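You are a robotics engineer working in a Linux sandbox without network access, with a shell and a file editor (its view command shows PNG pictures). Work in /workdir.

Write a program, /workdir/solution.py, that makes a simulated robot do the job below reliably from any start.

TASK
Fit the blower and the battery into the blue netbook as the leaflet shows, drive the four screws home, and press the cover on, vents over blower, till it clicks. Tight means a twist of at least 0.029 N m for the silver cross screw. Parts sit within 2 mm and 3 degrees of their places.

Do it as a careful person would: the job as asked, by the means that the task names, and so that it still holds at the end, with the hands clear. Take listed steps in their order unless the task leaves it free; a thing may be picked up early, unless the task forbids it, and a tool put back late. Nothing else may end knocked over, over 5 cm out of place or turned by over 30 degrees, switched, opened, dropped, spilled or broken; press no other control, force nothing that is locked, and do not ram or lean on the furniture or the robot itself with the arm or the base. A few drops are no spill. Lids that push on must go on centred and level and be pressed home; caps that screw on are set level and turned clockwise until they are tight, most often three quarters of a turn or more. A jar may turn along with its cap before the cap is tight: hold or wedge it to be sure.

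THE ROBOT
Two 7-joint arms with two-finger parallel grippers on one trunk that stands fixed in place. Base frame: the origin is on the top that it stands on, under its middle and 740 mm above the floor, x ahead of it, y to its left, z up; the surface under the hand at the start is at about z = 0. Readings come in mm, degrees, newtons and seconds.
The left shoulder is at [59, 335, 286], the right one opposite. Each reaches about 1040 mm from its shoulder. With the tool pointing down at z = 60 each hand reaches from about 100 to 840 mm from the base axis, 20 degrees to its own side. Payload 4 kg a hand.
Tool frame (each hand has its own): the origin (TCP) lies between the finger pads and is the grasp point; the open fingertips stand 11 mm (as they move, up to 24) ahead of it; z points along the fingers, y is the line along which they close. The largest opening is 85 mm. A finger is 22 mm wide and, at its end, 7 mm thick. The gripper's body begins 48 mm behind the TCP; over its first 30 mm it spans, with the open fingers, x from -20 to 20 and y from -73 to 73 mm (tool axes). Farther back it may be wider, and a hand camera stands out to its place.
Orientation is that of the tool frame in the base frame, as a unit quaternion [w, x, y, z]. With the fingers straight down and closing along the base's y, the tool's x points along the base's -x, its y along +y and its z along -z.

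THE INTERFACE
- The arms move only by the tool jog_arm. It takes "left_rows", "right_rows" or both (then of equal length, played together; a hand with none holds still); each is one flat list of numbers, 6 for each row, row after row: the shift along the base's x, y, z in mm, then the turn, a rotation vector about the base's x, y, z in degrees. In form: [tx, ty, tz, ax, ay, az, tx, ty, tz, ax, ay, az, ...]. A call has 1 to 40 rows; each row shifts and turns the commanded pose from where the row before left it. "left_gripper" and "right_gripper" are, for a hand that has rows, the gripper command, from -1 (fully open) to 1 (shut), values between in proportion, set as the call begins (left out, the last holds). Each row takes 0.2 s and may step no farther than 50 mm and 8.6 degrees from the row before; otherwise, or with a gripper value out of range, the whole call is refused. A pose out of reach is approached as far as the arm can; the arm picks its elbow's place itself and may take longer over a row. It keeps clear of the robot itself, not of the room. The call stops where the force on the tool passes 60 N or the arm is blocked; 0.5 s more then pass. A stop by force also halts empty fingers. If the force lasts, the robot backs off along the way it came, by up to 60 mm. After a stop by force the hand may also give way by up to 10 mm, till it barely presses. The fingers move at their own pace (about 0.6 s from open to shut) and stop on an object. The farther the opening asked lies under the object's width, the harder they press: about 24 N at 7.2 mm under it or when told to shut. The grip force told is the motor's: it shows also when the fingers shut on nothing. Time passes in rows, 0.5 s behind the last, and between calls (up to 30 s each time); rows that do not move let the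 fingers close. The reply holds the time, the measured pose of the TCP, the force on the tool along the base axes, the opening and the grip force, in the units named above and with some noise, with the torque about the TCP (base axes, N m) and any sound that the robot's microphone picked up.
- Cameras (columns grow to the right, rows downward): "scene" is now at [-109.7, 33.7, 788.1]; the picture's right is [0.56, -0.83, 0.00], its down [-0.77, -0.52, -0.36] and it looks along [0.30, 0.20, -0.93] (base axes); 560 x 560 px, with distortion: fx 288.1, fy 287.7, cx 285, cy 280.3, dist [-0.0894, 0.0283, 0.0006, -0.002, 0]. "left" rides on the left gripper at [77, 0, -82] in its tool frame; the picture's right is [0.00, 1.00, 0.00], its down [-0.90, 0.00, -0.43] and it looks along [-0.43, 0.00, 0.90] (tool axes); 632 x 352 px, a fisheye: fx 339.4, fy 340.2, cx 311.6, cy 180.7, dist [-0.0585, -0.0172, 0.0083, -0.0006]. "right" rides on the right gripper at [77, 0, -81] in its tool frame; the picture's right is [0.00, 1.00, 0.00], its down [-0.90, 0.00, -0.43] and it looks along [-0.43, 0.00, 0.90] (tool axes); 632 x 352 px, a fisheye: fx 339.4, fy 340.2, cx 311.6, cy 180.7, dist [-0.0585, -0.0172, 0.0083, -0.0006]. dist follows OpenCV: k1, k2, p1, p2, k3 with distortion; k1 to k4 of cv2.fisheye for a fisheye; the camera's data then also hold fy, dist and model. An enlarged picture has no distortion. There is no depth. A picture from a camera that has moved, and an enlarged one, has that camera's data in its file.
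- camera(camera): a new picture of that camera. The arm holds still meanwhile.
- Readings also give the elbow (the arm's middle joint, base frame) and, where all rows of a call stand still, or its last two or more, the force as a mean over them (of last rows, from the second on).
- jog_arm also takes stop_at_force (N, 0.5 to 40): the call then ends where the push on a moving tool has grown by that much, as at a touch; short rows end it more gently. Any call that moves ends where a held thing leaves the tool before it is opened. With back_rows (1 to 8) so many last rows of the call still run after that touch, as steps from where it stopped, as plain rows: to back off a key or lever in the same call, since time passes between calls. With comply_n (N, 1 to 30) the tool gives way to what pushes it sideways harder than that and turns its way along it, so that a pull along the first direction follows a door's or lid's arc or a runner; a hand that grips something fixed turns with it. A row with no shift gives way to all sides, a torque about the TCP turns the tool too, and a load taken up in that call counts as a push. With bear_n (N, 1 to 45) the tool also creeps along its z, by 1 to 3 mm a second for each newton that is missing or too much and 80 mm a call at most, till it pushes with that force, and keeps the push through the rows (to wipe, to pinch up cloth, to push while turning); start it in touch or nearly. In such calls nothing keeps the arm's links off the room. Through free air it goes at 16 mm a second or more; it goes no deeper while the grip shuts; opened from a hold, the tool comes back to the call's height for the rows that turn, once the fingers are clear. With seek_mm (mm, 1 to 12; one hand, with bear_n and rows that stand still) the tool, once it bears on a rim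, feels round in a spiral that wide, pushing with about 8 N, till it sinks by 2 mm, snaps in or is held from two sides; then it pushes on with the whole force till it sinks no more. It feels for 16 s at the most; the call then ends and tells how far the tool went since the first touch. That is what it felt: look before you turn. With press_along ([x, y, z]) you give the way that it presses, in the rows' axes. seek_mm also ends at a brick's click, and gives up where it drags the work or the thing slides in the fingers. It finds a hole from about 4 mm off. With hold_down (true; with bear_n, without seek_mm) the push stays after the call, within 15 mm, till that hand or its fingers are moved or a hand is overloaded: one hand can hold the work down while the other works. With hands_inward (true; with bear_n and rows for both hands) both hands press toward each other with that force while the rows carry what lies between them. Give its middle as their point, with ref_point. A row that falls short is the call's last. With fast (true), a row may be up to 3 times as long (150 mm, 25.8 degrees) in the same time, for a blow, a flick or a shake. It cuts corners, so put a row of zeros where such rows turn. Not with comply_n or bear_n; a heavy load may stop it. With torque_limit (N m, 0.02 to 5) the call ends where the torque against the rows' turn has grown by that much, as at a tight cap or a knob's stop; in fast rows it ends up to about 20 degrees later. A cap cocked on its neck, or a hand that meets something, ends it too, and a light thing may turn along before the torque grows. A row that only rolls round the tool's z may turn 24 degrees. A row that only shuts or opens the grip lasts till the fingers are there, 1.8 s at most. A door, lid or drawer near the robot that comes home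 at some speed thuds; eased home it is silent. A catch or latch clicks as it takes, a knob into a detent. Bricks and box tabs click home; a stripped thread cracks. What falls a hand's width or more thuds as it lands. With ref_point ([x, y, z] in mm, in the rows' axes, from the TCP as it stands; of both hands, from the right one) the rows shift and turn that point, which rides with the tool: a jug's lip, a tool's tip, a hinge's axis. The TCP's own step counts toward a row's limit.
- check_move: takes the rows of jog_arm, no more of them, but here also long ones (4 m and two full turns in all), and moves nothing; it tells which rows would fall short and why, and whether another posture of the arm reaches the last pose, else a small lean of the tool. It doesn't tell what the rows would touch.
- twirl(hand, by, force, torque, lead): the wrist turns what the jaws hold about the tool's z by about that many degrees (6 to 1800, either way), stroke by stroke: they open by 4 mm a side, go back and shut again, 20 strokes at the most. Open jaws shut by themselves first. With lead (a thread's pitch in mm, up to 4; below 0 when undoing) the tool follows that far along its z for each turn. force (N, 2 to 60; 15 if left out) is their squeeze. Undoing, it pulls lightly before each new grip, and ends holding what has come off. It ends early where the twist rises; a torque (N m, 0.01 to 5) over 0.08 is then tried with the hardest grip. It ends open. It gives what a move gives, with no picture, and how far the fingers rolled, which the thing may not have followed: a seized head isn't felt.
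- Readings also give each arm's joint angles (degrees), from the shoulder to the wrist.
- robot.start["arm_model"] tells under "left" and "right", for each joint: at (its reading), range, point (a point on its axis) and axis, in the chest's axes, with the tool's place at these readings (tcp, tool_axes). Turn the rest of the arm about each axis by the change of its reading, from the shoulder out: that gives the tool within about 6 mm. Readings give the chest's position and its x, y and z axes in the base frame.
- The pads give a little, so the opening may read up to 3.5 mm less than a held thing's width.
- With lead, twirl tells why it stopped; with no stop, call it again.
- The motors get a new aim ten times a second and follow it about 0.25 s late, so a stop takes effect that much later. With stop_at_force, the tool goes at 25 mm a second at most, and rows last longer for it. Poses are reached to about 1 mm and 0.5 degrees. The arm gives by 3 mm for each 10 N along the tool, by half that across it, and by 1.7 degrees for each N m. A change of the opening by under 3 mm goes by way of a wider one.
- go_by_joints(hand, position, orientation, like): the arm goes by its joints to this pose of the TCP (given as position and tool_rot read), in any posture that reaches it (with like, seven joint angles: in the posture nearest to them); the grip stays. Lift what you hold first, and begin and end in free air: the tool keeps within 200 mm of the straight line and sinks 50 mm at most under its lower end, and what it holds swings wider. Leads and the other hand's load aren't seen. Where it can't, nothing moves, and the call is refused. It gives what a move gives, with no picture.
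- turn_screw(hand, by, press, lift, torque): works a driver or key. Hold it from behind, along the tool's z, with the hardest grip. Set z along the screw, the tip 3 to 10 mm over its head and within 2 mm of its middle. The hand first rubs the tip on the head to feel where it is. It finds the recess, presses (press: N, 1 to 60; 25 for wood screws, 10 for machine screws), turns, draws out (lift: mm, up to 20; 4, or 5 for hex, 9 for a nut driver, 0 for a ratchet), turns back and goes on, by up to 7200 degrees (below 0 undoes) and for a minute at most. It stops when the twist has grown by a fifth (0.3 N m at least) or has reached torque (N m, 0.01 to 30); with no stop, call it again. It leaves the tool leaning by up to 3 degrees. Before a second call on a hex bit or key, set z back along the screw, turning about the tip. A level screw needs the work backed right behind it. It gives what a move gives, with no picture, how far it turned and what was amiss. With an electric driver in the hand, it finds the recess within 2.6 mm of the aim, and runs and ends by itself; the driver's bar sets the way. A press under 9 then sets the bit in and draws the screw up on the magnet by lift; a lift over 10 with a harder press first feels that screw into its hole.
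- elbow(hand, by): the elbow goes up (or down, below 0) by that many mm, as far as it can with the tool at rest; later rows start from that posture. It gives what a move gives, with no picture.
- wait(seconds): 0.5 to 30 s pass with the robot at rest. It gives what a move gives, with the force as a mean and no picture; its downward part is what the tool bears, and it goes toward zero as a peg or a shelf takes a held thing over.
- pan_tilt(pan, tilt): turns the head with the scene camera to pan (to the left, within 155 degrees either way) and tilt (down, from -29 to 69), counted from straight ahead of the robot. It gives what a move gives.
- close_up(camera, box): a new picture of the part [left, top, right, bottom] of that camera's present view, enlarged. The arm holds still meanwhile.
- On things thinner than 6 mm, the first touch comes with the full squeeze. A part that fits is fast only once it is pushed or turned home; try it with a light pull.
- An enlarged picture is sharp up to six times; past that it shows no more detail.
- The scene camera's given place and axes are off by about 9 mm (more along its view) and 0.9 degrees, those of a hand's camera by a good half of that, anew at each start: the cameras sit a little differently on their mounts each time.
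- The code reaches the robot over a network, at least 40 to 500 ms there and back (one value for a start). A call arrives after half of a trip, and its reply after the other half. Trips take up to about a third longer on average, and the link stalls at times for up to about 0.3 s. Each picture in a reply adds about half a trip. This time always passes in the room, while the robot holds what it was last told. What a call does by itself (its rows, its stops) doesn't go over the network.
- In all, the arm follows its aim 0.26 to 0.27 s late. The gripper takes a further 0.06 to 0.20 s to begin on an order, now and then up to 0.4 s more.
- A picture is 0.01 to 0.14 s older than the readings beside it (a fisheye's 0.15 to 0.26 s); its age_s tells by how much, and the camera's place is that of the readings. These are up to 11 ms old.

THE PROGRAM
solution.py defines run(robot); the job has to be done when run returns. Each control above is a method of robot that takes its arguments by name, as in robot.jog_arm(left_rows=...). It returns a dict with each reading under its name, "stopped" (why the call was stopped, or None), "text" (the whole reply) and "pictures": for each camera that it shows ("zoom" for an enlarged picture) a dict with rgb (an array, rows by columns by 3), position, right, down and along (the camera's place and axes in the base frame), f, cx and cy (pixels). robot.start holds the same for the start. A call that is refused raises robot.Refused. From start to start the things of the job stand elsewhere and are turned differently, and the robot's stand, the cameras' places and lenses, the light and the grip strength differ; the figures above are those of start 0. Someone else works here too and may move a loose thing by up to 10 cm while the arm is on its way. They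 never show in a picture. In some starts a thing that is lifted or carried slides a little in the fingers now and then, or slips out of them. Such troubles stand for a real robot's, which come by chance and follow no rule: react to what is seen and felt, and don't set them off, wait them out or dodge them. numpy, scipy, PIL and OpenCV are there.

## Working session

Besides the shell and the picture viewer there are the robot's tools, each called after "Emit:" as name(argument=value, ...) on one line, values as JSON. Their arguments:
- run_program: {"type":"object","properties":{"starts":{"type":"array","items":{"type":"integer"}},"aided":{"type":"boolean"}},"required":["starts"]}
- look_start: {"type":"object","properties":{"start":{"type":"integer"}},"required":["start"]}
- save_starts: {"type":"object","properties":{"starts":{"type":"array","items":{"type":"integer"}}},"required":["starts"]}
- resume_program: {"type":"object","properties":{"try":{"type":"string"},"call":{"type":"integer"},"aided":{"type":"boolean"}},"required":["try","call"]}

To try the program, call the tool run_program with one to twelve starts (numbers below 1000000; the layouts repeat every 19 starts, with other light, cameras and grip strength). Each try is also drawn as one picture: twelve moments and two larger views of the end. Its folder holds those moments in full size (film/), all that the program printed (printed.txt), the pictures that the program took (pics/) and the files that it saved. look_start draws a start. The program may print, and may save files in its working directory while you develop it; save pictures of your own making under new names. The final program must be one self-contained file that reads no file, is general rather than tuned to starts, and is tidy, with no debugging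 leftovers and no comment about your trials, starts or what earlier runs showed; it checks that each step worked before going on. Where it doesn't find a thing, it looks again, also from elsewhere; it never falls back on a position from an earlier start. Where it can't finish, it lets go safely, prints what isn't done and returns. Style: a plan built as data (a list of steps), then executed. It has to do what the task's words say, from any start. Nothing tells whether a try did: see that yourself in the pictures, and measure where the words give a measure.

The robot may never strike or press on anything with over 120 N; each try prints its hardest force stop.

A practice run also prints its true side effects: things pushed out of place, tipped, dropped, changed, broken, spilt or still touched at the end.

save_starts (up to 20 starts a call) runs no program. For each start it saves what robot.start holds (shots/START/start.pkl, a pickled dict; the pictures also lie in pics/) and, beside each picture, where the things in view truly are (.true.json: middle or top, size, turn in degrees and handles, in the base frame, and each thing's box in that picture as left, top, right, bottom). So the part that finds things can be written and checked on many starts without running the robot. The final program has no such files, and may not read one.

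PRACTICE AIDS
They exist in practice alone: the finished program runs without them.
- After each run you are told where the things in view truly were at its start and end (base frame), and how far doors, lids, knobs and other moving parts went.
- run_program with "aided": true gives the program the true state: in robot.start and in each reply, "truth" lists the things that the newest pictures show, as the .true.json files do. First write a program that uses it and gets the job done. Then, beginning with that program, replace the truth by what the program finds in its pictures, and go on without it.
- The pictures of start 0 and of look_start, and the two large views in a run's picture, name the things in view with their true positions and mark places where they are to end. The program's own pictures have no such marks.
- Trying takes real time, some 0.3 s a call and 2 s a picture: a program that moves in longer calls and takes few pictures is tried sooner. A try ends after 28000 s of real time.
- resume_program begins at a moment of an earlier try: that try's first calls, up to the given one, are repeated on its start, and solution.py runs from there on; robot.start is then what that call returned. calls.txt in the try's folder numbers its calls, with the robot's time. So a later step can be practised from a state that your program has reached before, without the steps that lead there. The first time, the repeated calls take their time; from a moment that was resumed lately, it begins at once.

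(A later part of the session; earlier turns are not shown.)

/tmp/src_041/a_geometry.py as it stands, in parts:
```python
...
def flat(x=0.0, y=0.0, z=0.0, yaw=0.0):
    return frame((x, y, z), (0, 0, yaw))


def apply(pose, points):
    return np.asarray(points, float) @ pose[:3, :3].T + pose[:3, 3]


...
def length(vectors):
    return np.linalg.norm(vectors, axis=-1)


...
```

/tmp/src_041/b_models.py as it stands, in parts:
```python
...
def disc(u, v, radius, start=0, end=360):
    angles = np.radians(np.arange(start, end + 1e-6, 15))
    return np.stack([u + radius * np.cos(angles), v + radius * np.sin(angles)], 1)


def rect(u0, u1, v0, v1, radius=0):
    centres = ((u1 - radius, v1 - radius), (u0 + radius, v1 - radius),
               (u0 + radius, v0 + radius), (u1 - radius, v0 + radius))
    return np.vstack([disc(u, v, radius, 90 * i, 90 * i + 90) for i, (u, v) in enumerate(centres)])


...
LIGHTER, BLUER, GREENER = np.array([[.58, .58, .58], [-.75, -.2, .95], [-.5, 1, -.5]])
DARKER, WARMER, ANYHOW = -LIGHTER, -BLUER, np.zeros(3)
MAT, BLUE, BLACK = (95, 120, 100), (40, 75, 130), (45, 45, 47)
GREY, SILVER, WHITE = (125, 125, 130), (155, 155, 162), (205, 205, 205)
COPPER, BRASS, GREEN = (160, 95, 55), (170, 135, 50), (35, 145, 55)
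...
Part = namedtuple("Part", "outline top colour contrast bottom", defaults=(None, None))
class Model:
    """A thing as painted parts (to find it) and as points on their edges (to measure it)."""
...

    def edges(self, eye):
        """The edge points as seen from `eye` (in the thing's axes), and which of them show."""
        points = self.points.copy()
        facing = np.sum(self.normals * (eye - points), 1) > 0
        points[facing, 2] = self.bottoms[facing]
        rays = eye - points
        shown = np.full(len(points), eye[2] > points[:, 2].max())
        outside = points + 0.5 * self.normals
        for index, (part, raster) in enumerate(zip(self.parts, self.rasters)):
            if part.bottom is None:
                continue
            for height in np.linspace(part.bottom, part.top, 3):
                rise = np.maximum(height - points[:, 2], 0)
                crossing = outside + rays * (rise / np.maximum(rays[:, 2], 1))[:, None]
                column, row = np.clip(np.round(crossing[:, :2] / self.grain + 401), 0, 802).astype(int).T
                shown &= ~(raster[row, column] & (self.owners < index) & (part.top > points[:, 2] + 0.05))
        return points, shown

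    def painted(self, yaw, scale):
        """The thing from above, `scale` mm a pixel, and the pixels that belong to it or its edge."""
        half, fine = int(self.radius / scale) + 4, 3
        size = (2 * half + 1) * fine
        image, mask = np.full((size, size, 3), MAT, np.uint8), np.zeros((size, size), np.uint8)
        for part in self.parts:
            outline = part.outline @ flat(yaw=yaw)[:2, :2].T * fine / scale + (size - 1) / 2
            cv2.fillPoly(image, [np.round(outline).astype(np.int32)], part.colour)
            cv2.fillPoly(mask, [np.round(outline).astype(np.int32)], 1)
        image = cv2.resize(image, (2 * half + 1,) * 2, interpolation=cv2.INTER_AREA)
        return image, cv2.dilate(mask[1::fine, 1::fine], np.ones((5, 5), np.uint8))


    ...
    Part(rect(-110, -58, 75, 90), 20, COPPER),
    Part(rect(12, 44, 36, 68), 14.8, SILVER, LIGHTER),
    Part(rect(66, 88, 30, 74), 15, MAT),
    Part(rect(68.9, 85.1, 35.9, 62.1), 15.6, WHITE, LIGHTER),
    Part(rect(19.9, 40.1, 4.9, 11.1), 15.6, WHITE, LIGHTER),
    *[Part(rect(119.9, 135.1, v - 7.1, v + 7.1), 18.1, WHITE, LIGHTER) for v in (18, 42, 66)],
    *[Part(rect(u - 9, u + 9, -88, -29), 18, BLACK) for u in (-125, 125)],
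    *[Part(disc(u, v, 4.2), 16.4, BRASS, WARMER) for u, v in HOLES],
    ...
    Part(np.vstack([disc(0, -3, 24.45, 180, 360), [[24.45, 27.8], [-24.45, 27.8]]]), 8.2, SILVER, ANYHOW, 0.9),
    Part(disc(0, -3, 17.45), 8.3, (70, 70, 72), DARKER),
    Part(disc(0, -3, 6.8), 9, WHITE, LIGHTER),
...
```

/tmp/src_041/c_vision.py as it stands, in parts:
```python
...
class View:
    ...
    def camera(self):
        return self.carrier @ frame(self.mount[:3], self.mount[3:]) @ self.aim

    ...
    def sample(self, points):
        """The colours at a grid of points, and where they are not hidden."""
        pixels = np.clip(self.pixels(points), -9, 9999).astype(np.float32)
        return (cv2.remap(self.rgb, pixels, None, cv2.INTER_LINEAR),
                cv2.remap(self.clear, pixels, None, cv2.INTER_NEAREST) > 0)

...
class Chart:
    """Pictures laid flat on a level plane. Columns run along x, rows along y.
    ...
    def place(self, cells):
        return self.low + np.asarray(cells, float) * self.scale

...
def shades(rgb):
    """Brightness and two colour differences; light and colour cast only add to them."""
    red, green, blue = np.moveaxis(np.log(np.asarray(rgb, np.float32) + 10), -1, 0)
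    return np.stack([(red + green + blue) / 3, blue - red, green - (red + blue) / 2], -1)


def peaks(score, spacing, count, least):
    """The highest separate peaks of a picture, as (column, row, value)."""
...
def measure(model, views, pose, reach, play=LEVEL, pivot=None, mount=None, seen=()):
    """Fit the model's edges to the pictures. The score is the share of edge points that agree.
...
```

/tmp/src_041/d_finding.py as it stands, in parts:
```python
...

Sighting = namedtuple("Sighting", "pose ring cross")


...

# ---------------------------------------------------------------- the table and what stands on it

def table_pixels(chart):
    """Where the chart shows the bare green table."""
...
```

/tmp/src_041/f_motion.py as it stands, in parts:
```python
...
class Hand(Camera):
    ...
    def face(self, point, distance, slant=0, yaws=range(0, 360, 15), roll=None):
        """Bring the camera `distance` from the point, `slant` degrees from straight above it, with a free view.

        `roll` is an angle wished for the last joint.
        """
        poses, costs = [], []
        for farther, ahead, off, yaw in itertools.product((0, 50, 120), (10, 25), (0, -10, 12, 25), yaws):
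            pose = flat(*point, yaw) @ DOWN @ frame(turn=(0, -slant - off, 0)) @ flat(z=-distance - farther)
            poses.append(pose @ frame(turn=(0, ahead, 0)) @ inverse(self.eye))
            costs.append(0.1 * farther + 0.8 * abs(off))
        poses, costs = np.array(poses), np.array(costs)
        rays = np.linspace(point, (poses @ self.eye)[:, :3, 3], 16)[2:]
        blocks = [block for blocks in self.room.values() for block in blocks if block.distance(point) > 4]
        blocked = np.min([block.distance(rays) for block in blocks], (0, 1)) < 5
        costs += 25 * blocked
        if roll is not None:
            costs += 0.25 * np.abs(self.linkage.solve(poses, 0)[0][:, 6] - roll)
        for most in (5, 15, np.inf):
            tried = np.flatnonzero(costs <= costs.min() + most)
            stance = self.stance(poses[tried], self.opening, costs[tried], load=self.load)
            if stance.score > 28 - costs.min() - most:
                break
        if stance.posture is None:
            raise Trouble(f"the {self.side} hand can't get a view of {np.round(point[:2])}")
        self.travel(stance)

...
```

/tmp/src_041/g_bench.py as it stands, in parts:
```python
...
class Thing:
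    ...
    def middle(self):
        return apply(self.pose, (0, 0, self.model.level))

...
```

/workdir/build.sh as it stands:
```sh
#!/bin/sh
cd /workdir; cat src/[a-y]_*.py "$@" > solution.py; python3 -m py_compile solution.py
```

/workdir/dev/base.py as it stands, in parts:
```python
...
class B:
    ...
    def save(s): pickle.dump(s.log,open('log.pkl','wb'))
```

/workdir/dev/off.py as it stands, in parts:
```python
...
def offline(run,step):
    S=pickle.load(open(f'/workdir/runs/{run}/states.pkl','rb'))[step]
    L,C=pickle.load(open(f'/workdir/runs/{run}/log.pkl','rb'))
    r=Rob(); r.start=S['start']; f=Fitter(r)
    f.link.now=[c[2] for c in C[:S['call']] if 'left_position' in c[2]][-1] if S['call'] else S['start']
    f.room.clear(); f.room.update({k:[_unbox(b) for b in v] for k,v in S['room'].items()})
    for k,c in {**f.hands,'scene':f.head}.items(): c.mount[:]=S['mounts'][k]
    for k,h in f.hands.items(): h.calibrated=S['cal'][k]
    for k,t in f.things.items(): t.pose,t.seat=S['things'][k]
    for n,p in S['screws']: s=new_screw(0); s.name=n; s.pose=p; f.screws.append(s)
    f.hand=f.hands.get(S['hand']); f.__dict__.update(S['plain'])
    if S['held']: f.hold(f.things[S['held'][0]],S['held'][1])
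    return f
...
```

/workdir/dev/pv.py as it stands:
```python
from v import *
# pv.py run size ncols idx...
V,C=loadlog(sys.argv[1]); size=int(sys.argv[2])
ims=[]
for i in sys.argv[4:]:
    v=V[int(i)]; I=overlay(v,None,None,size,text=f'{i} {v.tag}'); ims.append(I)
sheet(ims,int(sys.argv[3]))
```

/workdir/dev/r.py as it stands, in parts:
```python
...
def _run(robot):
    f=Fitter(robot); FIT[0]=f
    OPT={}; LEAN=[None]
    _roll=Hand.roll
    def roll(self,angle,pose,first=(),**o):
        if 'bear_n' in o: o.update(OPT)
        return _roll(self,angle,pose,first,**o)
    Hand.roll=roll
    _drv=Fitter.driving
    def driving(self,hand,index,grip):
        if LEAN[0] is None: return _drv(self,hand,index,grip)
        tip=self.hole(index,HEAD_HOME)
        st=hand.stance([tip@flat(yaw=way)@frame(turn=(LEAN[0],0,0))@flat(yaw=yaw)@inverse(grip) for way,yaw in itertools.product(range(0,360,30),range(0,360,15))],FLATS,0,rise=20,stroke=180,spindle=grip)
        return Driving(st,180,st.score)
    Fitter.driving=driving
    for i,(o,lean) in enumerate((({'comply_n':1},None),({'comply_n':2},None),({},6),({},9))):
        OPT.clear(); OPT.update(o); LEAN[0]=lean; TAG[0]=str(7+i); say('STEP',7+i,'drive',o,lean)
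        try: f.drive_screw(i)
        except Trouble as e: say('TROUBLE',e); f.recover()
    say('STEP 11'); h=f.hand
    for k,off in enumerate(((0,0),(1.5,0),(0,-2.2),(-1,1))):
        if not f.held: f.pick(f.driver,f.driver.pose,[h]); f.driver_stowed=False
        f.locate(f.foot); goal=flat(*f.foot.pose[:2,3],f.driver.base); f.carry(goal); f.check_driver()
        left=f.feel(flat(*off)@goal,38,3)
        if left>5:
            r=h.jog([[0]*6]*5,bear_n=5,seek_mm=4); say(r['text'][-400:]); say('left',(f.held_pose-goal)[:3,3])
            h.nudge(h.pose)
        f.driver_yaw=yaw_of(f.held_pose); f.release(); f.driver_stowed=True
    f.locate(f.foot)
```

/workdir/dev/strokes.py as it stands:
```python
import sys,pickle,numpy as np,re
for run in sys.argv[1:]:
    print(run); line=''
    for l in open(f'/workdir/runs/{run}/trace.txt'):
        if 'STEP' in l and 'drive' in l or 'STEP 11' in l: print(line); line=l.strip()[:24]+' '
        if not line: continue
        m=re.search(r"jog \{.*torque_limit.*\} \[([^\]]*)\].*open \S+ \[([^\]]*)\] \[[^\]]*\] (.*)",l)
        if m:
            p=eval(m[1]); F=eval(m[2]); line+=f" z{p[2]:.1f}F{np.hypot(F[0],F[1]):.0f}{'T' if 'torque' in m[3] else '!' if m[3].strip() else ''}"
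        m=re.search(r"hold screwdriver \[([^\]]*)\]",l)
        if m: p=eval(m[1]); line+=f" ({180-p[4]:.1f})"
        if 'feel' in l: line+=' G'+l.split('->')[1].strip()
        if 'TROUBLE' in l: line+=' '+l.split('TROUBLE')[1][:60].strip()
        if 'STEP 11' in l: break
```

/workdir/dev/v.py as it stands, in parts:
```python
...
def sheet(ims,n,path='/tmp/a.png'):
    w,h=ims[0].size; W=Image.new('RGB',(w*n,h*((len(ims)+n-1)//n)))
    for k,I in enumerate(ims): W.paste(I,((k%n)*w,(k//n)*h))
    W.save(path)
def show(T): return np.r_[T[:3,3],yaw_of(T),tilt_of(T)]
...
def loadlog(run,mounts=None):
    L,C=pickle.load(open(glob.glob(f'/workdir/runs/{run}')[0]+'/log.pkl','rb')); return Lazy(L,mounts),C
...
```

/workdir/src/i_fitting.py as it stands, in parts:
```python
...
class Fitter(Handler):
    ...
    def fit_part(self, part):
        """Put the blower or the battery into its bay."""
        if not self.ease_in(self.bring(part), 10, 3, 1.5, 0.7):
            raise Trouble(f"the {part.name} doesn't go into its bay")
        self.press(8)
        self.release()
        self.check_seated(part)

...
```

Emit:
resume_program(try="038_start105", call=256, aided=true)

```text
start 105: the program ran to its end; ended at 389 s after 0 calls; force stops 0; side effects: none; picture: runs/042_start105/film.png
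truly, at the start (base frame, mm): netbook blower middle [280.0, -166.0, 4.0], turned -112.0 degrees; flat netbook battery middle [310.0, -14.0, 17.0], turned -2.0 degrees; silver cross screw middle [140.0, -233.0, 6.0], turned -142.0 degrees; silver cross screw middle [145.0, 137.0, 6.0], turned -123.0 degrees; silver cross screw middle [101.0, 13.0, 6.0], turned -18.0 degrees; silver cross screw middle [28.0, 132.0, 6.0], turned -69.0 degrees; blue netbook cover middle [288.0, 483.0, 22.0], turned -167.0 degrees; green cross screwdriver middle [392.0, -143.0, 70.0], turned -73.0 degrees; leaflet middle [583.0, 167.0, 133.0], turned -96.0 degrees; screwdriver foot middle [391.0, -143.0, 20.0], turned -73.0 degrees; blue netbook middle [285.0, 200.0, 13.0], turned -90.0 degrees; battery rest middle [310.0, -21.0, 6.0], turned -2.0 degrees; cover rest middle [320.0, 551.0, 10.0], turned 101.0 degrees; screw rail middle [200.0, -135.0, 9.0], turned -90.0 degrees
truly, at the end (base frame, mm): netbook blower middle [328.0, 286.0, 14.0], turned -90.0 degrees; flat netbook battery middle [243.0, 201.0, 15.0], turned -90.0 degrees; silver cross screw middle [269.0, 141.0, 21.0], turned -142.0 degrees; silver cross screw middle [225.0, 308.0, 21.0], turned -168.0 degrees; silver cross screw middle [226.0, 94.0, 21.0], turned -19.0 degrees; silver cross screw middle [268.0, 261.0, 21.0], turned -84.0 degrees; blue netbook cover middle [288.0, 483.0, 22.0], turned -167.0 degrees; battery rest middle [310.0, -21.0, 6.0], turned -2.0 degrees; blue netbook middle [285.0, 201.0, 13.0], turned -90.0 degrees; screw rail middle [200.0, -135.0, 9.0], turned -90.0 degrees; green cross screwdriver middle [392.0, -143.0, 70.0], turned -73.0 degrees; screwdriver foot middle [391.0, -143.0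, 20.0], turned -73.0 degrees; new case fan middle [220.0, -300.0, 5.0], turned -90.0 degrees; leaflet middle [583.0, 167.0, 133.0], turned -96.0 degrees
CRASH AttributeError("'function' object has no attribute 'driving'")
```

```bash
cd /workdir && sed -i 's/_drv=Fitter.driving/_drv=_Fitter.driving/; s/    Fitter.driving=driving/    _Fitter.driving=driving/' dev/r.py && ./build.sh dev/hooks.py dev/r.py
```

```text
(no output)
```

Emit:
resume_program(try="038_start105", call=256, aided=true)

```text
start 105: the program ran to its end; ended at 1583 s after 640 calls; force stops 0; side effects: none; picture: runs/043_start105/film.png
truly, at the start (base frame, mm): netbook blower middle [280.0, -166.0, 4.0], turned -112.0 degrees; flat netbook battery middle [310.0, -14.0, 17.0], turned -2.0 degrees; silver cross screw middle [140.0, -233.0, 6.0], turned -142.0 degrees; silver cross screw middle [145.0, 137.0, 6.0], turned -123.0 degrees; silver cross screw middle [101.0, 13.0, 6.0], turned -18.0 degrees; silver cross screw middle [28.0, 132.0, 6.0], turned -69.0 degrees; blue netbook cover middle [288.0, 483.0, 22.0], turned -167.0 degrees; green cross screwdriver middle [392.0, -143.0, 70.0], turned -73.0 degrees; leaflet middle [583.0, 167.0, 133.0], turned -96.0 degrees; screwdriver foot middle [391.0, -143.0, 20.0], turned -73.0 degrees; blue netbook middle [285.0, 200.0, 13.0], turned -90.0 degrees; battery rest middle [310.0, -21.0, 6.0], turned -2.0 degrees; cover rest middle [320.0, 551.0, 10.0], turned 101.0 degrees; screw rail middle [200.0, -135.0, 9.0], turned -90.0 degrees
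truly, at the end (base frame, mm): netbook blower middle [328.0, 287.0, 14.0], turned -90.0 degrees; flat netbook battery middle [242.0, 202.0, 15.0], turned -90.0 degrees; blue netbook cover middle [288.0, 483.0, 22.0], turned -167.0 degrees; green cross screwdriver middle [390.0, -149.0, 70.0], turned -64.0 degrees; screwdriver foot middle [391.0, -148.0, 20.0], turned -78.0 degrees; battery rest middle [310.0, -21.0, 6.0], turned -2.0 degrees; screw rail middle [200.0, -135.0, 9.0], turned -90.0 degrees; new case fan middle [220.0, -300.0, 5.0], turned -90.0 degrees; mini computer lid middle [265.0, -470.0, 63.0], turned -90.0 degrees; leaflet middle [479.0, -500.0, 133.0], turned -90.0 degrees; leaflet middle [583.0, 167.0, 133.0], turned -96.0 degrees; mini computer middle [265.0, -470.0, 29.0], turned -90.0 degrees; blue netbook middle [285.0, 202.0, 13.0], turned -90.0 degrees
```

```bash
cd /workdir; python3 dev/strokes.py 043_start105 | cut -c1-500; sed -n '/STEP 11/,$p' runs/043_start105/trace.txt | grep -v "best_grasp\|measure\|fit_lying\|_gripper" | cut -c1-330 | head -60
```

```text
043_start105

[0 p0 t0] STEP 7 drive {  (0.0) (1.6) G-0.10 (1.6) (1.6) (2.0) z23.0F0 (1.9) z22.9F2 (2.0) z22.6F1 (1.8) z22.3F1 (1.8) z21.8F2 (1.8) z21.7F1 (2.1) z21.1F1 (1.8) z20.5F2 (2.0) z20.6F2 (2.3) z19.8F2 (2.0) z19.7F1 (2.2) z19.3F1 (2.2) z19.1F1T (2.2) z19.3F1T
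[130 p19 t634] STEP 8 dr  (2.1) G-0.30 (2.1) (2.2) (2.3) z23.3F2 (2.5) z23.0F2 (2.2) z22.8F1 (2.6) z22.4F2 (2.4) z22.0F1 (2.5) z21.4F2 (2.7) z21.1F2 (2.5) z20.6F1 (2.8) z20.5F2 (2.7) z20.1F4 (2.8) z19.7F1 (2.8) z19.4F1 (2.8) z19.5F0T (2.8) z19.5F0T
[241 p36 t851] STEP 9 dr  (2.9) G-0.19 (2.9) (3.2) (3.2) z23.6F1 (3.0) z23.2F0 (3.5) z23.1F1 (3.3) z22.8F2 (3.4) z22.5F3 (3.5) z22.0F2 (3.6) z21.9F2 (3.9) z21.4F2 (3.7) z21.4F1 (4.0) z21.1F1 (3.6) z20.7F0 (3.9) z20.8F1 (3.9) z20.2F1 (4.2) z20.0F3 (4.1) z19.8F2 (4.1) z19.6F1T (4.0) z19.4F0T
[375 p56 t1123] STEP 10   (4.2) G0.28 (4.2) (4.1) (4.2) z22.9F4 (4.0) z22.6F2 (4.2) z22.1F3 (3.9) z22.0F1 (4.3) z21.5F2 (4.4) z21.4F2 (4.6) z21.1F1 (4.7) z21.0F2 (4.3) z20.6F1 (4.6) z20.3F2 (4.8) z20.0F2 (5.0) z19.9F2 (5.1) z19.6F2 (5.0) z19.1F2 (5.2) z19.1F2T (5.0) z19.1F1T
[500 p75 t1378] STEP 11
[503 p76 t1381]   search FOOT [p75] -> None
[506 p77 t1383]   search FOOT [p76] -> None
[506 p77 t1386]    TRUE green cross screwdriver [604.0, -202.0, 572.0] -109.0 54 
[507 p77 t1388]    TRUE green cross screwdriver [333.0, -333.0, 1026.0] -79.0 102 
[533 p95 t1405]    TRUE green cross screwdriver [442.0, -436.0, 608.0] 162.0 46 
[534 p95 t1408]    TRUE knurled thumb screw [206.0, -529.0, 63.0] -90.0 0 (first)
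[534 p95 t1408]    TRUE red scrap tray [240.0, -670.0, 15.0] -90.0 0 (first)
[540 p98 t1414]    TRUE green cross screwdriver [335.0, -332.0, 1020.0] 82.0 98 
[541 p98 t1414]   search NETBOOK [p77 p78 p79 p80 p81 p82] -> Fit([285.4, 201.3, 0.0, -90.2, 0.0] 0.87 1.00)
[541 p98 t1414]   search COVER [p77 p78 p79 p80 p81 p82] -> Fit([291.9, 483.2, 12.7, -167.0, 7.1] 0.93 0.82)
[541 p98 t1414]   search FOOT [p77 p78 p79 p80 p81 p82] -> Fit([391.6, -145.3, 0.0, -2.1, 0.0] 0.98 0.89)
[541 p98 t1414]   specks -> []
[541 p98 t1414]   specks -> []
[541 p98 t1414]   specks -> []
[541 p98 t1427]    TRUE green cross screwdriver [591.0, -208.0, 561.0] 161.0 48 
[545 p99 t1431]   search FOOT [p98] -> Fit([393.2, -144.0, 0.0, -1.2, 0.0] 0.94 1.00)
[548 p100 t1436]   hold screwdriver [8.5, 0.3, 104.4, 22.5, 174.7] -> None
[552 p100 t1447]   feel [393.2, -144.0, 6.0, 0.0, 0.0] 38 -> 4.23
[554 p100 t1450]   use right -> right
[557 p101 t1452]   search FOOT [p100] -> Fit([392.7, -144.7, 0.0, -0.9, 0.0] 0.83 1.00)
[567 p102 t1468]    TRUE green cross screwdriver [390.0, -140.0, 70.0] -69.0 2 
[570 p102 t1470]   hold screwdriver [0.7, -0.0, 105.7, 26.2, 179.8] -> None
[571 p102 t1472]   take screwdriver -> True
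[574 p103 t1474]   search FOOT [p102] -> Fit([393.6, -145.5, 0.0, -0.3, 0.0] 0.94 1.00)
[577 p104 t1477]   hold screwdriver [0.0, 0.8, 105.7, 26.2, 179.6] -> None
[580 p104 t1486]   feel [395.1, -145.5, 6.0, 0.0, 0.0] 38 -> 12.50
[581 p104 t1494]   jog {'bear_n': 5, 'seek_mm': 4} [391.3, -146.3, 5.6, 0.0, 0.3] j3,7 [-0.0, -2.0] open 21.2 [0.4, 0.2, 0.5] [0.0, 0.02, 0.01] stopped in row 5 (right hand): it sank and bears again, or i
[581 p104 t1494] .9, -247.7, 662.7]
right joints allow a turn about the tool's z of: [240.0, -240.0]
the right tool went since the first touch: [-3.7, -0.9, -13.0]
chest position: [-0.1, -0.0, 285.7]
chest axes: [[1.0, 0.0, 0.0], [0.0, 1.0, 0.0], [0.0, 0.0, 1.0]]
head pan, tilt: [0.0, 68.7]
[581 p104 t1494] left [-2.37128807 -0.80911382 -0.402004  ]
[584 p104 t1498]   use right -> right
[587 p105 t1501]   search FOOT [p104] -> Fit([392.2, -146.9, 0.0, -0.2, 0.0] 0.82 1.00)
[596 p106 t1515]    TRUE screwdriver foot [392.0, -147.0, 20.0] -78.0 0 
[597 p106 t1515]   hold screwdriver [-0.4, -0.0, 105.6, 22.5, 179.9] -> None
[598 p106 t1516]   take screwdriver -> True
[601 p107 t1519]   search FOOT [p106] -> Fit([392.3, -148.1, 0.0, 0.5, 0.0] 0.94 1.00)
[604 p108 t1522]   hold screwdriver [-0.1, 0.1, 105.6, 22.5, 179.8] -> None
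[607 p108 t1530]   feel [392.3, -150.3, 6.0, 0.0, 0.0] 38 -> 13.30
[608 p108 t1537]   jog {'bear_n': 5, 'seek_mm': 4} [393.7, -147.9, 6.2, 0.0, 0.4] j3,7 [-1.0, -6.0] open 21.6 [1.1, -0.4, -0.2] [-0.03, 0.01, -0.03] stopped in row 5 (right hand): it sank and bears again, or i
[608 p108 t1537] 25.6, -250.8, 667.4]
right joints allow a turn about the tool's z of: [240.0, -250.0]
the right tool went since the first touch: [1.7, 2.5, -13.0]
chest position: [-0.1, -0.0, 285.7]
chest axes: [[1.0, 0.0, 0.0], [0.0, 1.0, 0.0], [0.0, 0.0, 1.0]]
head pan, tilt: [0.0, 68.7]
[608 p108 t1537] left [1.38103493 0.20915592 0.20779795]
[611 p108 t1540]   use right -> right
[614 p109 t1544]   search FOOT [p108] -> Fit([393.5, -147.9, 0.0, 0.5, 0.0] 0.77 1.00)
[624 p110 t1558]   hold screwdriver [0.1, 0.0, 106.4, 74.1, 179.7] -> None
[625 p110 t1560]   take screwdriver -> True
[628 p111 t1562]   search FOOT [p110] -> Fit([393.5, -148.1, 0.0, 1.6, 0.0] 0.86 1.00)
[631 p112 t1565]   hold screwdriver [-0.3, -0.0, 106.4, 74.1, 179.8] -> None
[633 p112 t1572]   feel [392.5, -147.1, 6.0, 0.0, 0.0] 38 -> 12.80
[634 p112 t1577]   jog {'bear_n': 5, 'seek_mm': 4} [390.5, -148.5, 6.0, 0.0, 0.5] j3,7 [-1.0, 45.0] open 21.6 [0.5, -0.3, 0.9] [0.02, 0.06, -0.01] stopped in row 5 (right hand): it sank and bears again, or i
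[634 p112 t1577] .0, -253.1, 666.5]
```

```bash
cd /workdir/dev && tail -2 ../runs/043_start105/trace.txt | cut -c1-400; python3 pv.py 043_start105 400 4 75 76 98 102
```

```text
[640 p113 t1583]   search FOOT [p112] -> Fit([391.5, -148.5, 0.0, -0.0, 0.0] 0.71 1.00)
[640 p113 t1583] END wall 1595 cpu 28 {'go_by_joints': (230, 291), 'wait': (94, 87), 'close_up': (113, 134), 'jog_arm': (201, 1051), 'pan_tilt': (1, 1), 'camera': (1, 1)}
```

View /tmp/a.png

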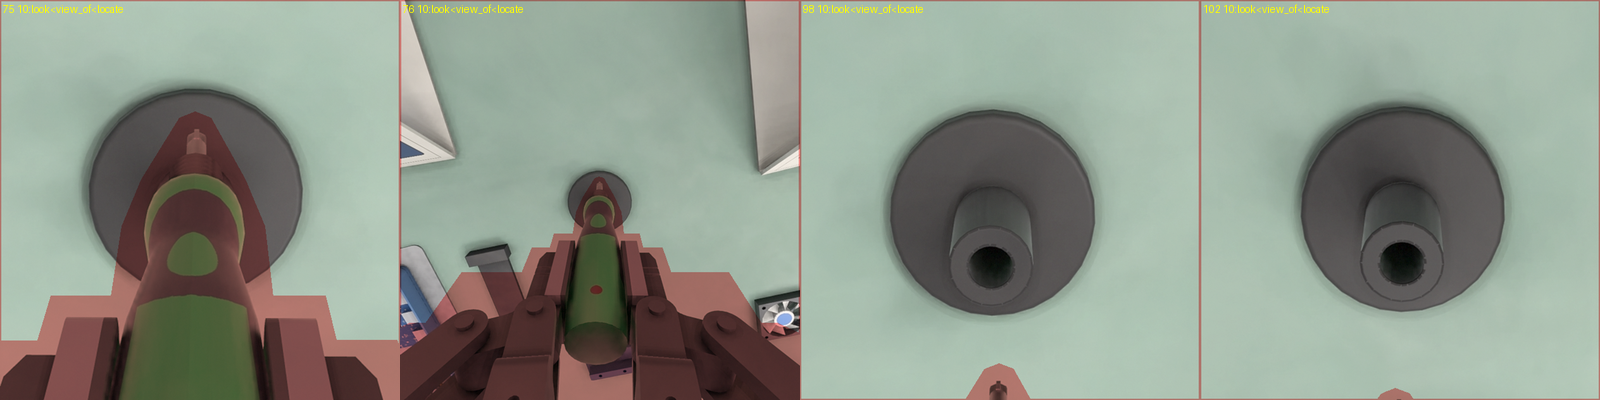

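```bash
cd /workdir/dev && cat > s4.py <<'EOF'
from off import *
run='038_start105'
V,C=loadlog(run); f=offline(run,7)
for v in V[8:65]:
    if 'calibrate' in v.tag or 'check_seated' in v.tag or 'locate<' in v.tag: print(v.index,v.tag,v.radius,end=' | ')
P=offline(run,1).netbook.pose
def rectify(v,z,sc=0.2):
    us,vs=np.arange(-150,150,sc),np.arange(100,-100,-sc)
    g=np.stack(np.broadcast_arrays(us,vs[:,None],z),-1); im=v.sample(apply(P,g))[0]
    im=(255*(im/255)**0.6).astype(np.uint8).copy()
    for u in range(-140,141,20): cv2.putText(im,str(u),(int((u+150)/sc)-10,14),0,0.45,(255,255,0)); im[16:24,int((u+150)/sc)]=(255,255,0)
    for w in range(-80,81,20): cv2.putText(im,str(w),(0,int((100-w)/sc)+4),0,0.45,(255,255,0)); im[int((100-w)/sc),30:40]=(255,255,0)
    return Image.fromarray(im)
k=[v.index for v in V[8:30] if 'calibrate' in v.tag]
v=V[k[2]]; v.mount=f.hands['right'].mount
rectify(v,12).save('/tmp/a.png')
EOF
python3 s4.py
```

```text
21 0:look<calibrate<use 290 | 22 0:look<calibrate<use 190 | 23 0:look<calibrate<use 190 | 24 0:look<calibrate<use 190 | 25 0:look<calibrate<use 190 | 
```

View /tmp/a.png

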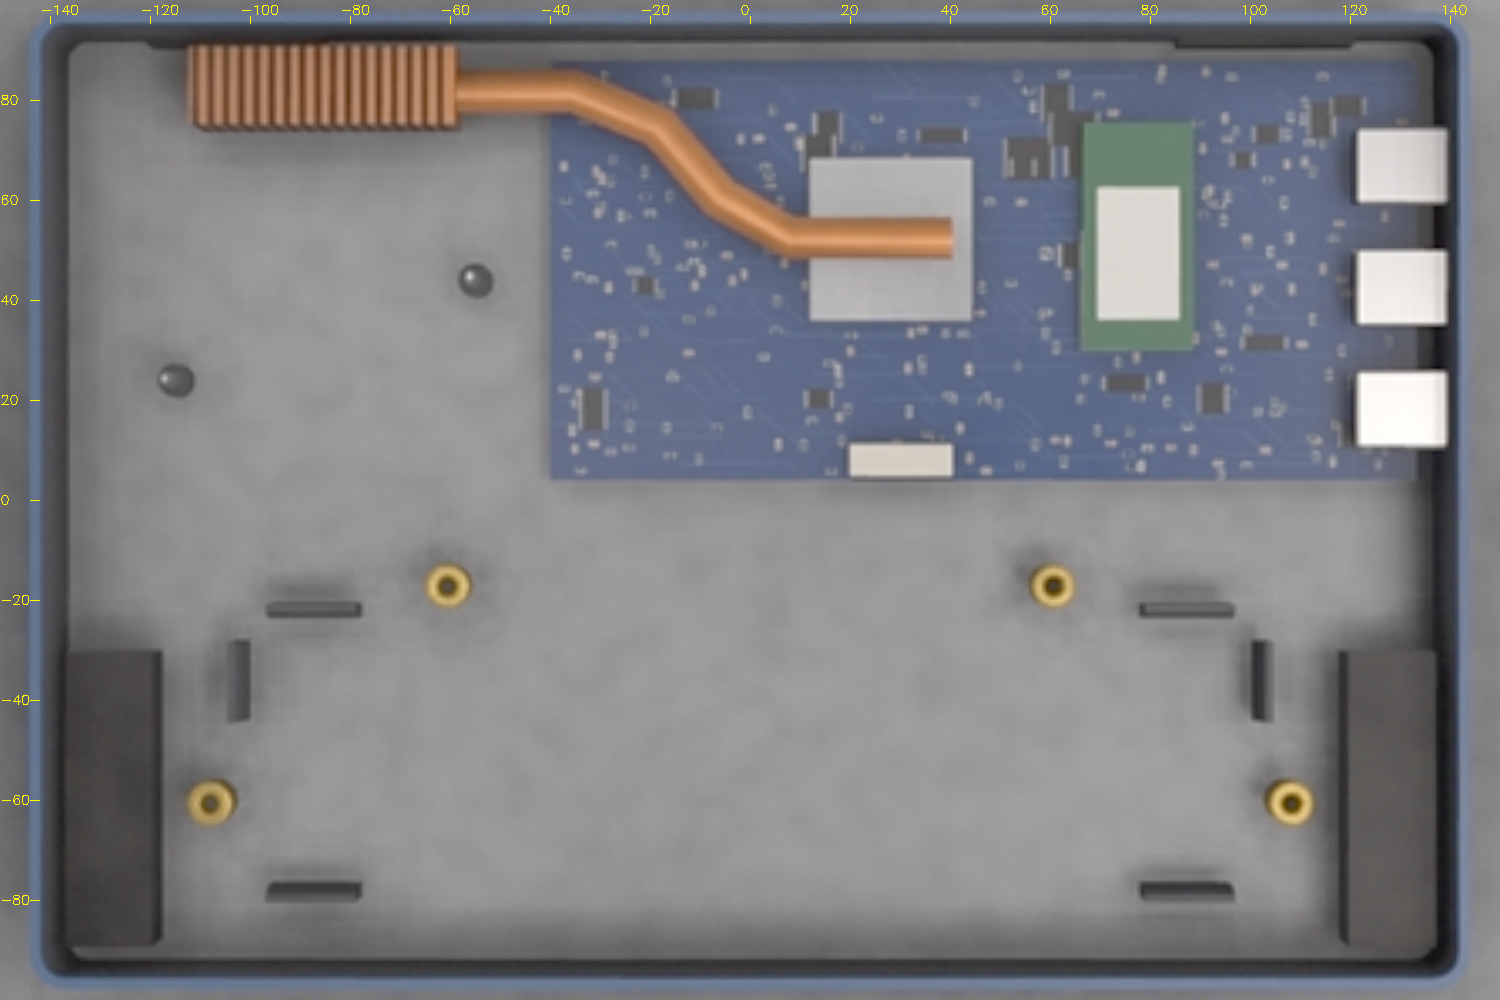

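```bash
cd /workdir/dev && cat > s4.py <<'EOF'
from v import *
ims=[]
for run,i in (('038_start101',51),('038_start102',57),('038_start103',54),('038_start3',58)):
    V,C=loadlog(run); v=V[i]
    t=min([t for t in v.truth if 'screw' in t['name'] and 'driver' not in t['name']],key=lambda t:length(np.array(t['centre'][:2])-v.point[:2])); print(t,v.rgb.shape,v.camera[:3,3],v.point)
    c=np.array(t['centre'],float)
    ch=Chart([v],c-9,c+9,c[2],0.05); im=(255*(ch.rgb/255)**0.7).astype(np.uint8).copy()
    im[::20,:6]=255; im[:6,::20]=255
    ims.append(Image.fromarray(im).resize((400,400)))
sheet(ims,4)
EOF
python3 s4.py
```

```text
{'name': 'silver cross screw', 'centre': [175.0, 408.0, 21.0], 'size': [7.0, 7.0, 12.0], 'yaw': 147.0, 'tilt': 75, 'foot_top_z': [15.0, 28.0]} (632, 632, 3) [176.4  401.83 171.73] [170.41 403.77  12.  ]
{'name': 'silver cross screw', 'centre': [209.0, 193.0, 13.0], 'size': [7.0, 7.0, 12.0], 'yaw': -104.0, 'tilt': 75, 'foot_top_z': [6.0, 19.0]} (632, 632, 3) [227.61 192.51 184.46] [225.37 192.95  12.  ]
{'name': 'silver cross screw', 'centre': [270.0, 346.0, 13.0], 'size': [7.0, 7.0, 12.0], 'yaw': 122.0, 'tilt': 75, 'foot_top_z': [7.0, 19.0]} (632, 632, 3) [267.58 366.49 184.89] [267.86 359.7   12.  ]
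{'name': 'silver cross screw', 'centre': [220.0, -9.0, 21.0], 'size': [7.0, 7.0, 12.0], 'yaw': -178.0, 'tilt': 62, 'foot_top_z': [14.0, 27.0]} (632, 632, 3) [222.46 -12.82 181.36] [221.74 -14.85  12.  ]
```

View /tmp/a.png

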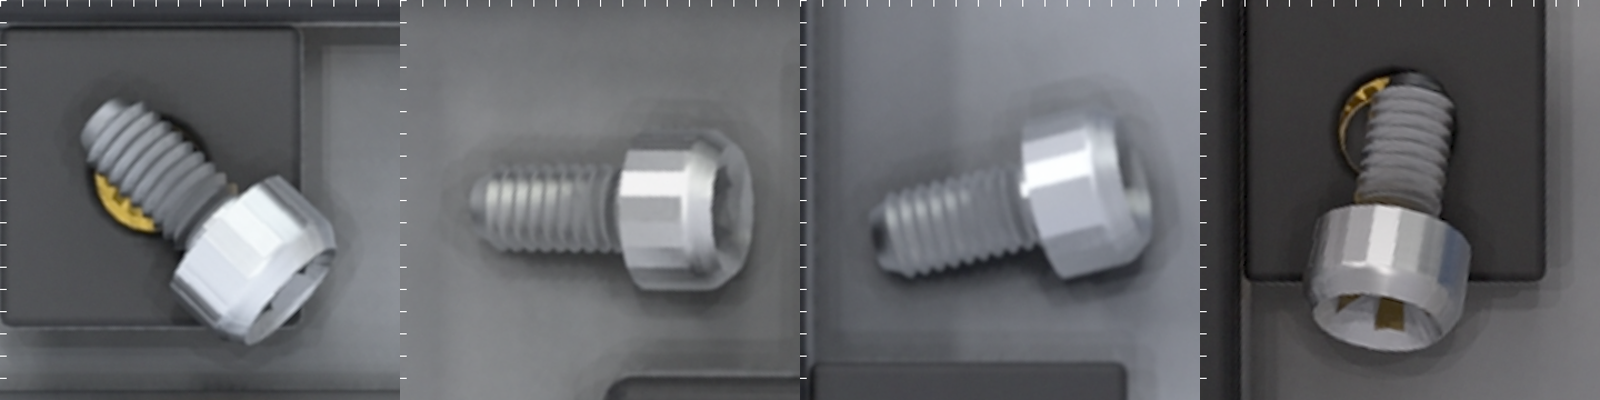

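```bash
cd /workdir && python3 - <<'EOF'
p='src/b_models.py'; s=open(p).read()
s=s.replace('''    def painted(self, yaw, scale):''','''    def heights(self, points):
        """How high the thing is over these points, which are in its own axes."""
        heights = np.full(points.shape[:-1], -np.inf)
        for part, raster in zip(self.parts, self.rasters):
            heights[self.within(raster, points)] = part.top
        return heights

    def painted(self, yaw, scale):''')
s=s.replace('''    def edges(self, eye):''','''    def within(self, raster, points):
        column, row = np.moveaxis(np.clip(np.round(points[..., :2] / self.grain + 401), 0, 802).astype(int), -1, 0)
        return raster[row, column]

    def edges(self, eye):''')
s=s.replace('''                column, row = np.clip(np.round(crossing[:, :2] / self.grain + 401), 0, 802).astype(int).T
                shown &= ~(raster[row, column] &''','''                shown &= ~(self.within(raster, crossing) &''')
s=s.replace('''    Part(rect(12, 44, 36, 68), 14.8, SILVER, LIGHTER),
''','''    Part(rect(12, 44, 36, 68), 14.8, SILVER, LIGHTER),
    Part(np.array([(-58, 77), (-36, 77), (-20, 71), (-8, 57), (7, 48), (39, 48),
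                   (39, 56), (9, 56), (-3, 63), (-15, 77), (-34, 85), (-58, 85)]), 18, COPPER),
    *[Part(rect(u - 9.5, u + 9.5, v - 1.5, v + 1.5), 15, DARK) for u in (-86.5, 86.5) for v in (-22, -78)],
    *[Part(rect(u - 1.5, u + 1.5, -44, -28), 15, DARK) for u in (-102, 102)],
''')
s=s.replace('GREY, SILVER, WHITE = (125, 125, 130),','DARK, GREY, SILVER, WHITE = (70, 70, 72), (125, 125, 130),').replace('8.3, (70, 70, 72), DARKER','8.3, DARK, DARKER')
s=s.rstrip()+'''

LYING_SCREW = Model([
    Part(np.vstack([disc(-4.6, 0.65, 1.3, 90, 180), disc(-4.6, -0.65, 1.3, 180, 270), [(0.9, -1.95), (0.9, -3.5)],
                    disc(4.2, -0.9, 2.6, 270, 360), disc(4.2, 0.9, 2.6, 0, 90), [(0.9, 3.5), (0.9, 1.95)]]),
         3.2, SILVER, ANYHOW),
], level=3.2, spacing=0.5)
'''
open(p,'w').write(s)
p='src/d_finding.py'; s=open(p).read()
s=s.replace('''

# ---------------------------------------------------------------- the table and what''','''

def stripes(view, pose, offsets):
    """How purely the thread's pitch shows along lines that run beside a lying screw's shank by these offsets."""
    along = np.arange(-5, 0, 0.1)
    lines = np.stack(np.broadcast_arrays(along, np.array(offsets)[:, None], 4.0), -1)
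    profiles = shades(view.sample(apply(pose, lines))[0])[..., 0]
    profiles = (profiles - cv2.GaussianBlur(profiles, (25, 1), 4)) * np.hanning(len(along)) ** 0.5
    waves = np.abs(profiles @ np.exp(2j * np.pi * np.outer(along, 1 / (PITCH * np.linspace(0.85, 1.1, 6))))) ** 2
    return 2 * waves.mean(0).max() / len(along) / (np.mean(np.sum(profiles ** 2, 1)) + 0.005)


def lying_screws(view, middle, radius, base):
    """Where a thread shows with a screw's outline round it, as level poses at the height `base`."""
    chart = Chart([view], middle[:2] - radius - 4, middle[:2] + radius + 4, base + LYING_SCREW.level, 0.15)
    fine = shades(chart.rgb)[..., 0]
    fine -= cv2.GaussianBlur(fine, (0, 0), 0.3 / chart.scale)
    rows, columns = np.indices(fine.shape, np.float32) * chart.scale

    def smooth(values):
        return cv2.GaussianBlur(values.astype(np.float32), (0, 0), 0.75 / chart.scale)

    def wave(yaw):
        phase = (columns * np.cos(np.radians(yaw)) + rows * np.sin(np.radians(yaw))) * 2 * np.pi / PITCH
        return smooth(smooth(fine * np.cos(phase)) ** 2 + smooth(fine * np.sin(phase)) ** 2)

    waves = np.array([wave(yaw) for yaw in range(0, 180, 10)])
    purity = 2 * waves.max(0) / (smooth(smooth(fine ** 2)) + 0.01 ** 2)
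    found = []
    for column, row, _ in peaks(purity, 4 / chart.scale, 6, 0.15):
        shank = flat(*chart.place((column, row)), base, 10 * waves[:, row, column].argmax())
        fit = max((measure(LYING_SCREW, [view], shank @ flat(yaw=way) @ flat(2.5), 1.6, (1, 1, 0, 0, 0, 6))
                   for way in (0, 180)), key=lambda fit: fit.score)
        DEBUG.append((fit, _, stripes(view, fit.pose, (-1, -0.5, 0, 0.5, 1)), stripes(view, fit.pose, (-4, -3.5, 3.5, 4))))
    return found


# ---------------------------------------------------------------- the table and what''')
s=s.replace('Sighting = namedtuple("Sighting", "pose ring cross")','Sighting = namedtuple("Sighting", "pose ring cross")\nPITCH = 0.7')
open(p,'w').write(s)
p='src/f_motion.py'; s=open(p).read()
s=s.replace("itertools.product((0, 50, 120), (10, 25), (0, -10, 12, 25), yaws):","itertools.product((0, 50, 120), (10, 25)[:2 - bool(len(self.load))],\n                                                          (0, -10, 12, 25), yaws):")
open(p,'w').write(s)
EOF
cd dev && cat > s4.py <<'EOF'
from v import *
import v as M
M.DEBUG=DEBUG=[]
def test(run,i,base):
    V,C=loadlog(run); v=V[i]; DEBUG.clear(); t=time.time()
    lying_screws(v,v.point,min(v.radius,45),base)
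    print(run[4:],i,v.tag[:30],round(v.radius),f'{time.time()-t:.1f}s',*[f'| {show(f.pose)[[0,1,3]].round(1)} s{f.score:.2f} p{p:.2f} in{a:.2f} out{b:.2f}' for f,p,a,b in DEBUG[:3]])
for run,i,b in (('038_start101',51,18),('038_start102',57,10),('038_start103',54,10),('038_start3',58,18)): test(run,i,b)
for run in ('038_start105','038_start106','038_start104','038_start108'):
    V,C=loadlog(run)
    for i,d in enumerate(V.L):
        if 'look<view_of<set_screw' in d['tag'].replace('look<view_of<set_screw','look<view_of<set_screw') or 'view_of<set_screw' in d['tag']: test(run,i,18)
EOF
python3 s4.py | cut -c1-260
```

```text
start101 51 3:look<view_of<locate_screw 21 0.5s | [174.6 408.1  40. ] s0.87 p0.37 in0.60 out0.02 | [ 163.6  412.6 -105. ] s0.24 p0.34 in0.14 out0.14 | [183.7 422.3  90.3] s0.21 p0.32 in0.02 out0.07
start102 57 6:look<view_of<locate_screw 21 0.6s | [221.7 188.1  88.9] s0.34 p0.36 in0.18 out0.13 | [229.4 188.1  91.2] s0.42 p0.34 in0.16 out0.14 | [241.5 218.   85.8] s0.69 p0.32 in0.14 out0.09
start103 54 4:look<view_of<locate_screw 21 0.5s | [269.3 365.3 -87.4] s0.22 p0.47 in0.24 out0.24 | [264.2 363.1 -78.2] s0.49 p0.45 in0.09 out0.15 | [273.5 365.8 -88.9] s0.45 p0.33 in0.25 out0.25
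start3 58 5:look<view_of<locate_screw 21 0.5s | [216.9 -15.4  94.1] s0.42 p0.32 in0.12 out0.06 | [245.8  -5.8 102.7] s0.50 p0.32 in0.23 out0.01 | [222.1 -15.9  80.6] s0.31 p0.28 in0.10 out0.11
start105 38 3:look<view_of<set_screw 17 0.5s | [206.2 323.3  94.8] s0.16 p0.41 in0.02 out0.03 | [206.5 320.5  82.8] s0.06 p0.39 in0.17 out0.16 | [221.6 306.7   3.2] s0.58 p0.38 in0.20 out0.13
start105 49 4:look<view_of<set_screw 17 0.5s | [265.2 256.4  95.5] s0.45 p0.30 in0.12 out0.10 | [ 273.4  261.2 -176.1] s0.37 p0.29 in0.16 out0.13 | [ 272.5  263.6 -103.1] s0.61 p0.29 in0.11 out0.16
start105 55 5:look<view_of<set_screw 17 0.5s | [291.6 120.5   0.5] s0.23 p0.42 in0.07 out0.06 | [292.6 123.8 -16.3] s0.36 p0.42 in0.08 out0.08 | [290.4 133.5   0.8] s0.21 p0.41 in0.12 out0.10
start105 64 6:look<view_of<set_screw 17 0.4s | [246.9 116.9  92.5] s0.44 p0.39 in0.14 out0.15 | [242.  116.6  88.9] s0.53 p0.37 in0.15 out0.12 | [211.5  79.2 -89.4] s0.12 p0.31 in0.12 out0.10
start106 38 3:look<view_of<set_screw 17 0.4s | [194.1 315.  -90. ] s0.01 p0.36 in0.17 out0.16 | [190.1 314.1 -98.1] s0.18 p0.34 in0.16 out0.16 | [185.6 312.4 -97.5] s0.30 p0.33 in0.03 out0.04
start106 49 4:look<view_of<set_screw 17 0.5s | [ 206.9  273.5 -166.9] s0.30 p0.35 in0.16 out0.16 | [207.1 267.9 177.7] s0.31 p0.32 in0.15 out0.12 | [205.8 280.6 173.3] s0.31 p0.32 in0.18 out0.18
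start106 54 5:look<view_of<set_screw 17 0.5s | [211.8 134.4  94.5] s0.48 p0.30 in0.13 out0.08 | [ 218.6  139.4 -175.3] s0.61 p0.30 in0.15 out0.12 | [218.7 143.2 -97.8] s0.43 p0.29 in0.18 out0.11
start106 59 6:look<view_of<set_screw 17 0.5s | [188.8 115.4  98.1] s0.69 p0.43 in0.15 out0.12 | [ 185.4  111.3 -100.1] s0.69 p0.34 in0.11 out0.14 | [158.9 107.7   0.8] s0.10 p0.26 in0.14 out0.14
start104 44 3:look<view_of<set_screw 17 0.5s | [204.1 121.8  89.9] s0.16 p0.38 in0.11 out0.10 | [ 219.9   84.1 -103.6] s0.57 p0.37 in0.11 out0.09 | [214.4 113.3 -92.1] s0.27 p0.35 in0.16 out0.13
start104 49 4:look<view_of<set_screw 17 0.5s | [270.8  64.7 -98.5] s0.45 p0.37 in0.21 out0.14 | [263.7  52.4 -98.3] s0.36 p0.30 in0.12 out0.08 | [267.2  65.3 -90.2] s0.46 p0.29 in0.14 out0.16
start104 54 5:look<view_of<set_screw 17 0.5s | [266.2 -54.3 -81.1] s0.45 p0.43 in0.25 out0.21 | [269.9 -54.2 -79.2] s0.45 p0.40 in0.22 out0.22 | [264.  -68.6 -95.3] s0.36 p0.32 in0.14 out0.11
start104 59 6:look<view_of<set_screw 17 0.5s | [240.2 -83.   84.2] s0.82 p0.60 in0.15 out0.11 | [245.8 -82.9  84.7] s0.78 p0.59 in0.15 out0.13 | [ 224.8 -111.3   88.6] s0.52 p0.30 in0.14 out0.13
start108 46 3:look<view_of<set_screw 17 0.4s | [155.3  66.6 -84.9] s0.12 p0.40 in0.13 out0.12 | [158.9  71.8  88.8] s0.12 p0.39 in0.11 out0.12 | [164.4  63.  -96.3] s0.21 p0.39 in0.15 out0.13
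start108 51 4:look<view_of<set_screw 17 0.5s | [ 220.9   13.6 -101.1] s0.54 p0.37 in0.15 out0.21 | [216.7  13.5 -86.1] s0.45 p0.35 in0.20 out0.18 | [206.1  30.9 178. ] s0.31 p0.31 in0.17 out0.15
start108 56 5:look<view_of<set_screw 17 0.5s | [ 214.2 -101.8   90.3] s0.37 p0.36 in0.17 out0.21 | [ 215.2 -114.9   95.5] s0.40 p0.33 in0.17 out0.11 | [ 219.4 -105.9  -90.8] s0.42 p0.33 in0.18 out0.17
start108 61 6:look<view_of<set_screw 17 0.5s | [ 191.3 -138.   -97.7] s0.48 p0.53 in0.10 out0.07 | [ 188.4 -133.8   91.6] s0.57 p0.37 in0.13 out0.19 | [ 170.7 -161.6   90.5] s0.43 p0.37 in0.19 out0.15
```

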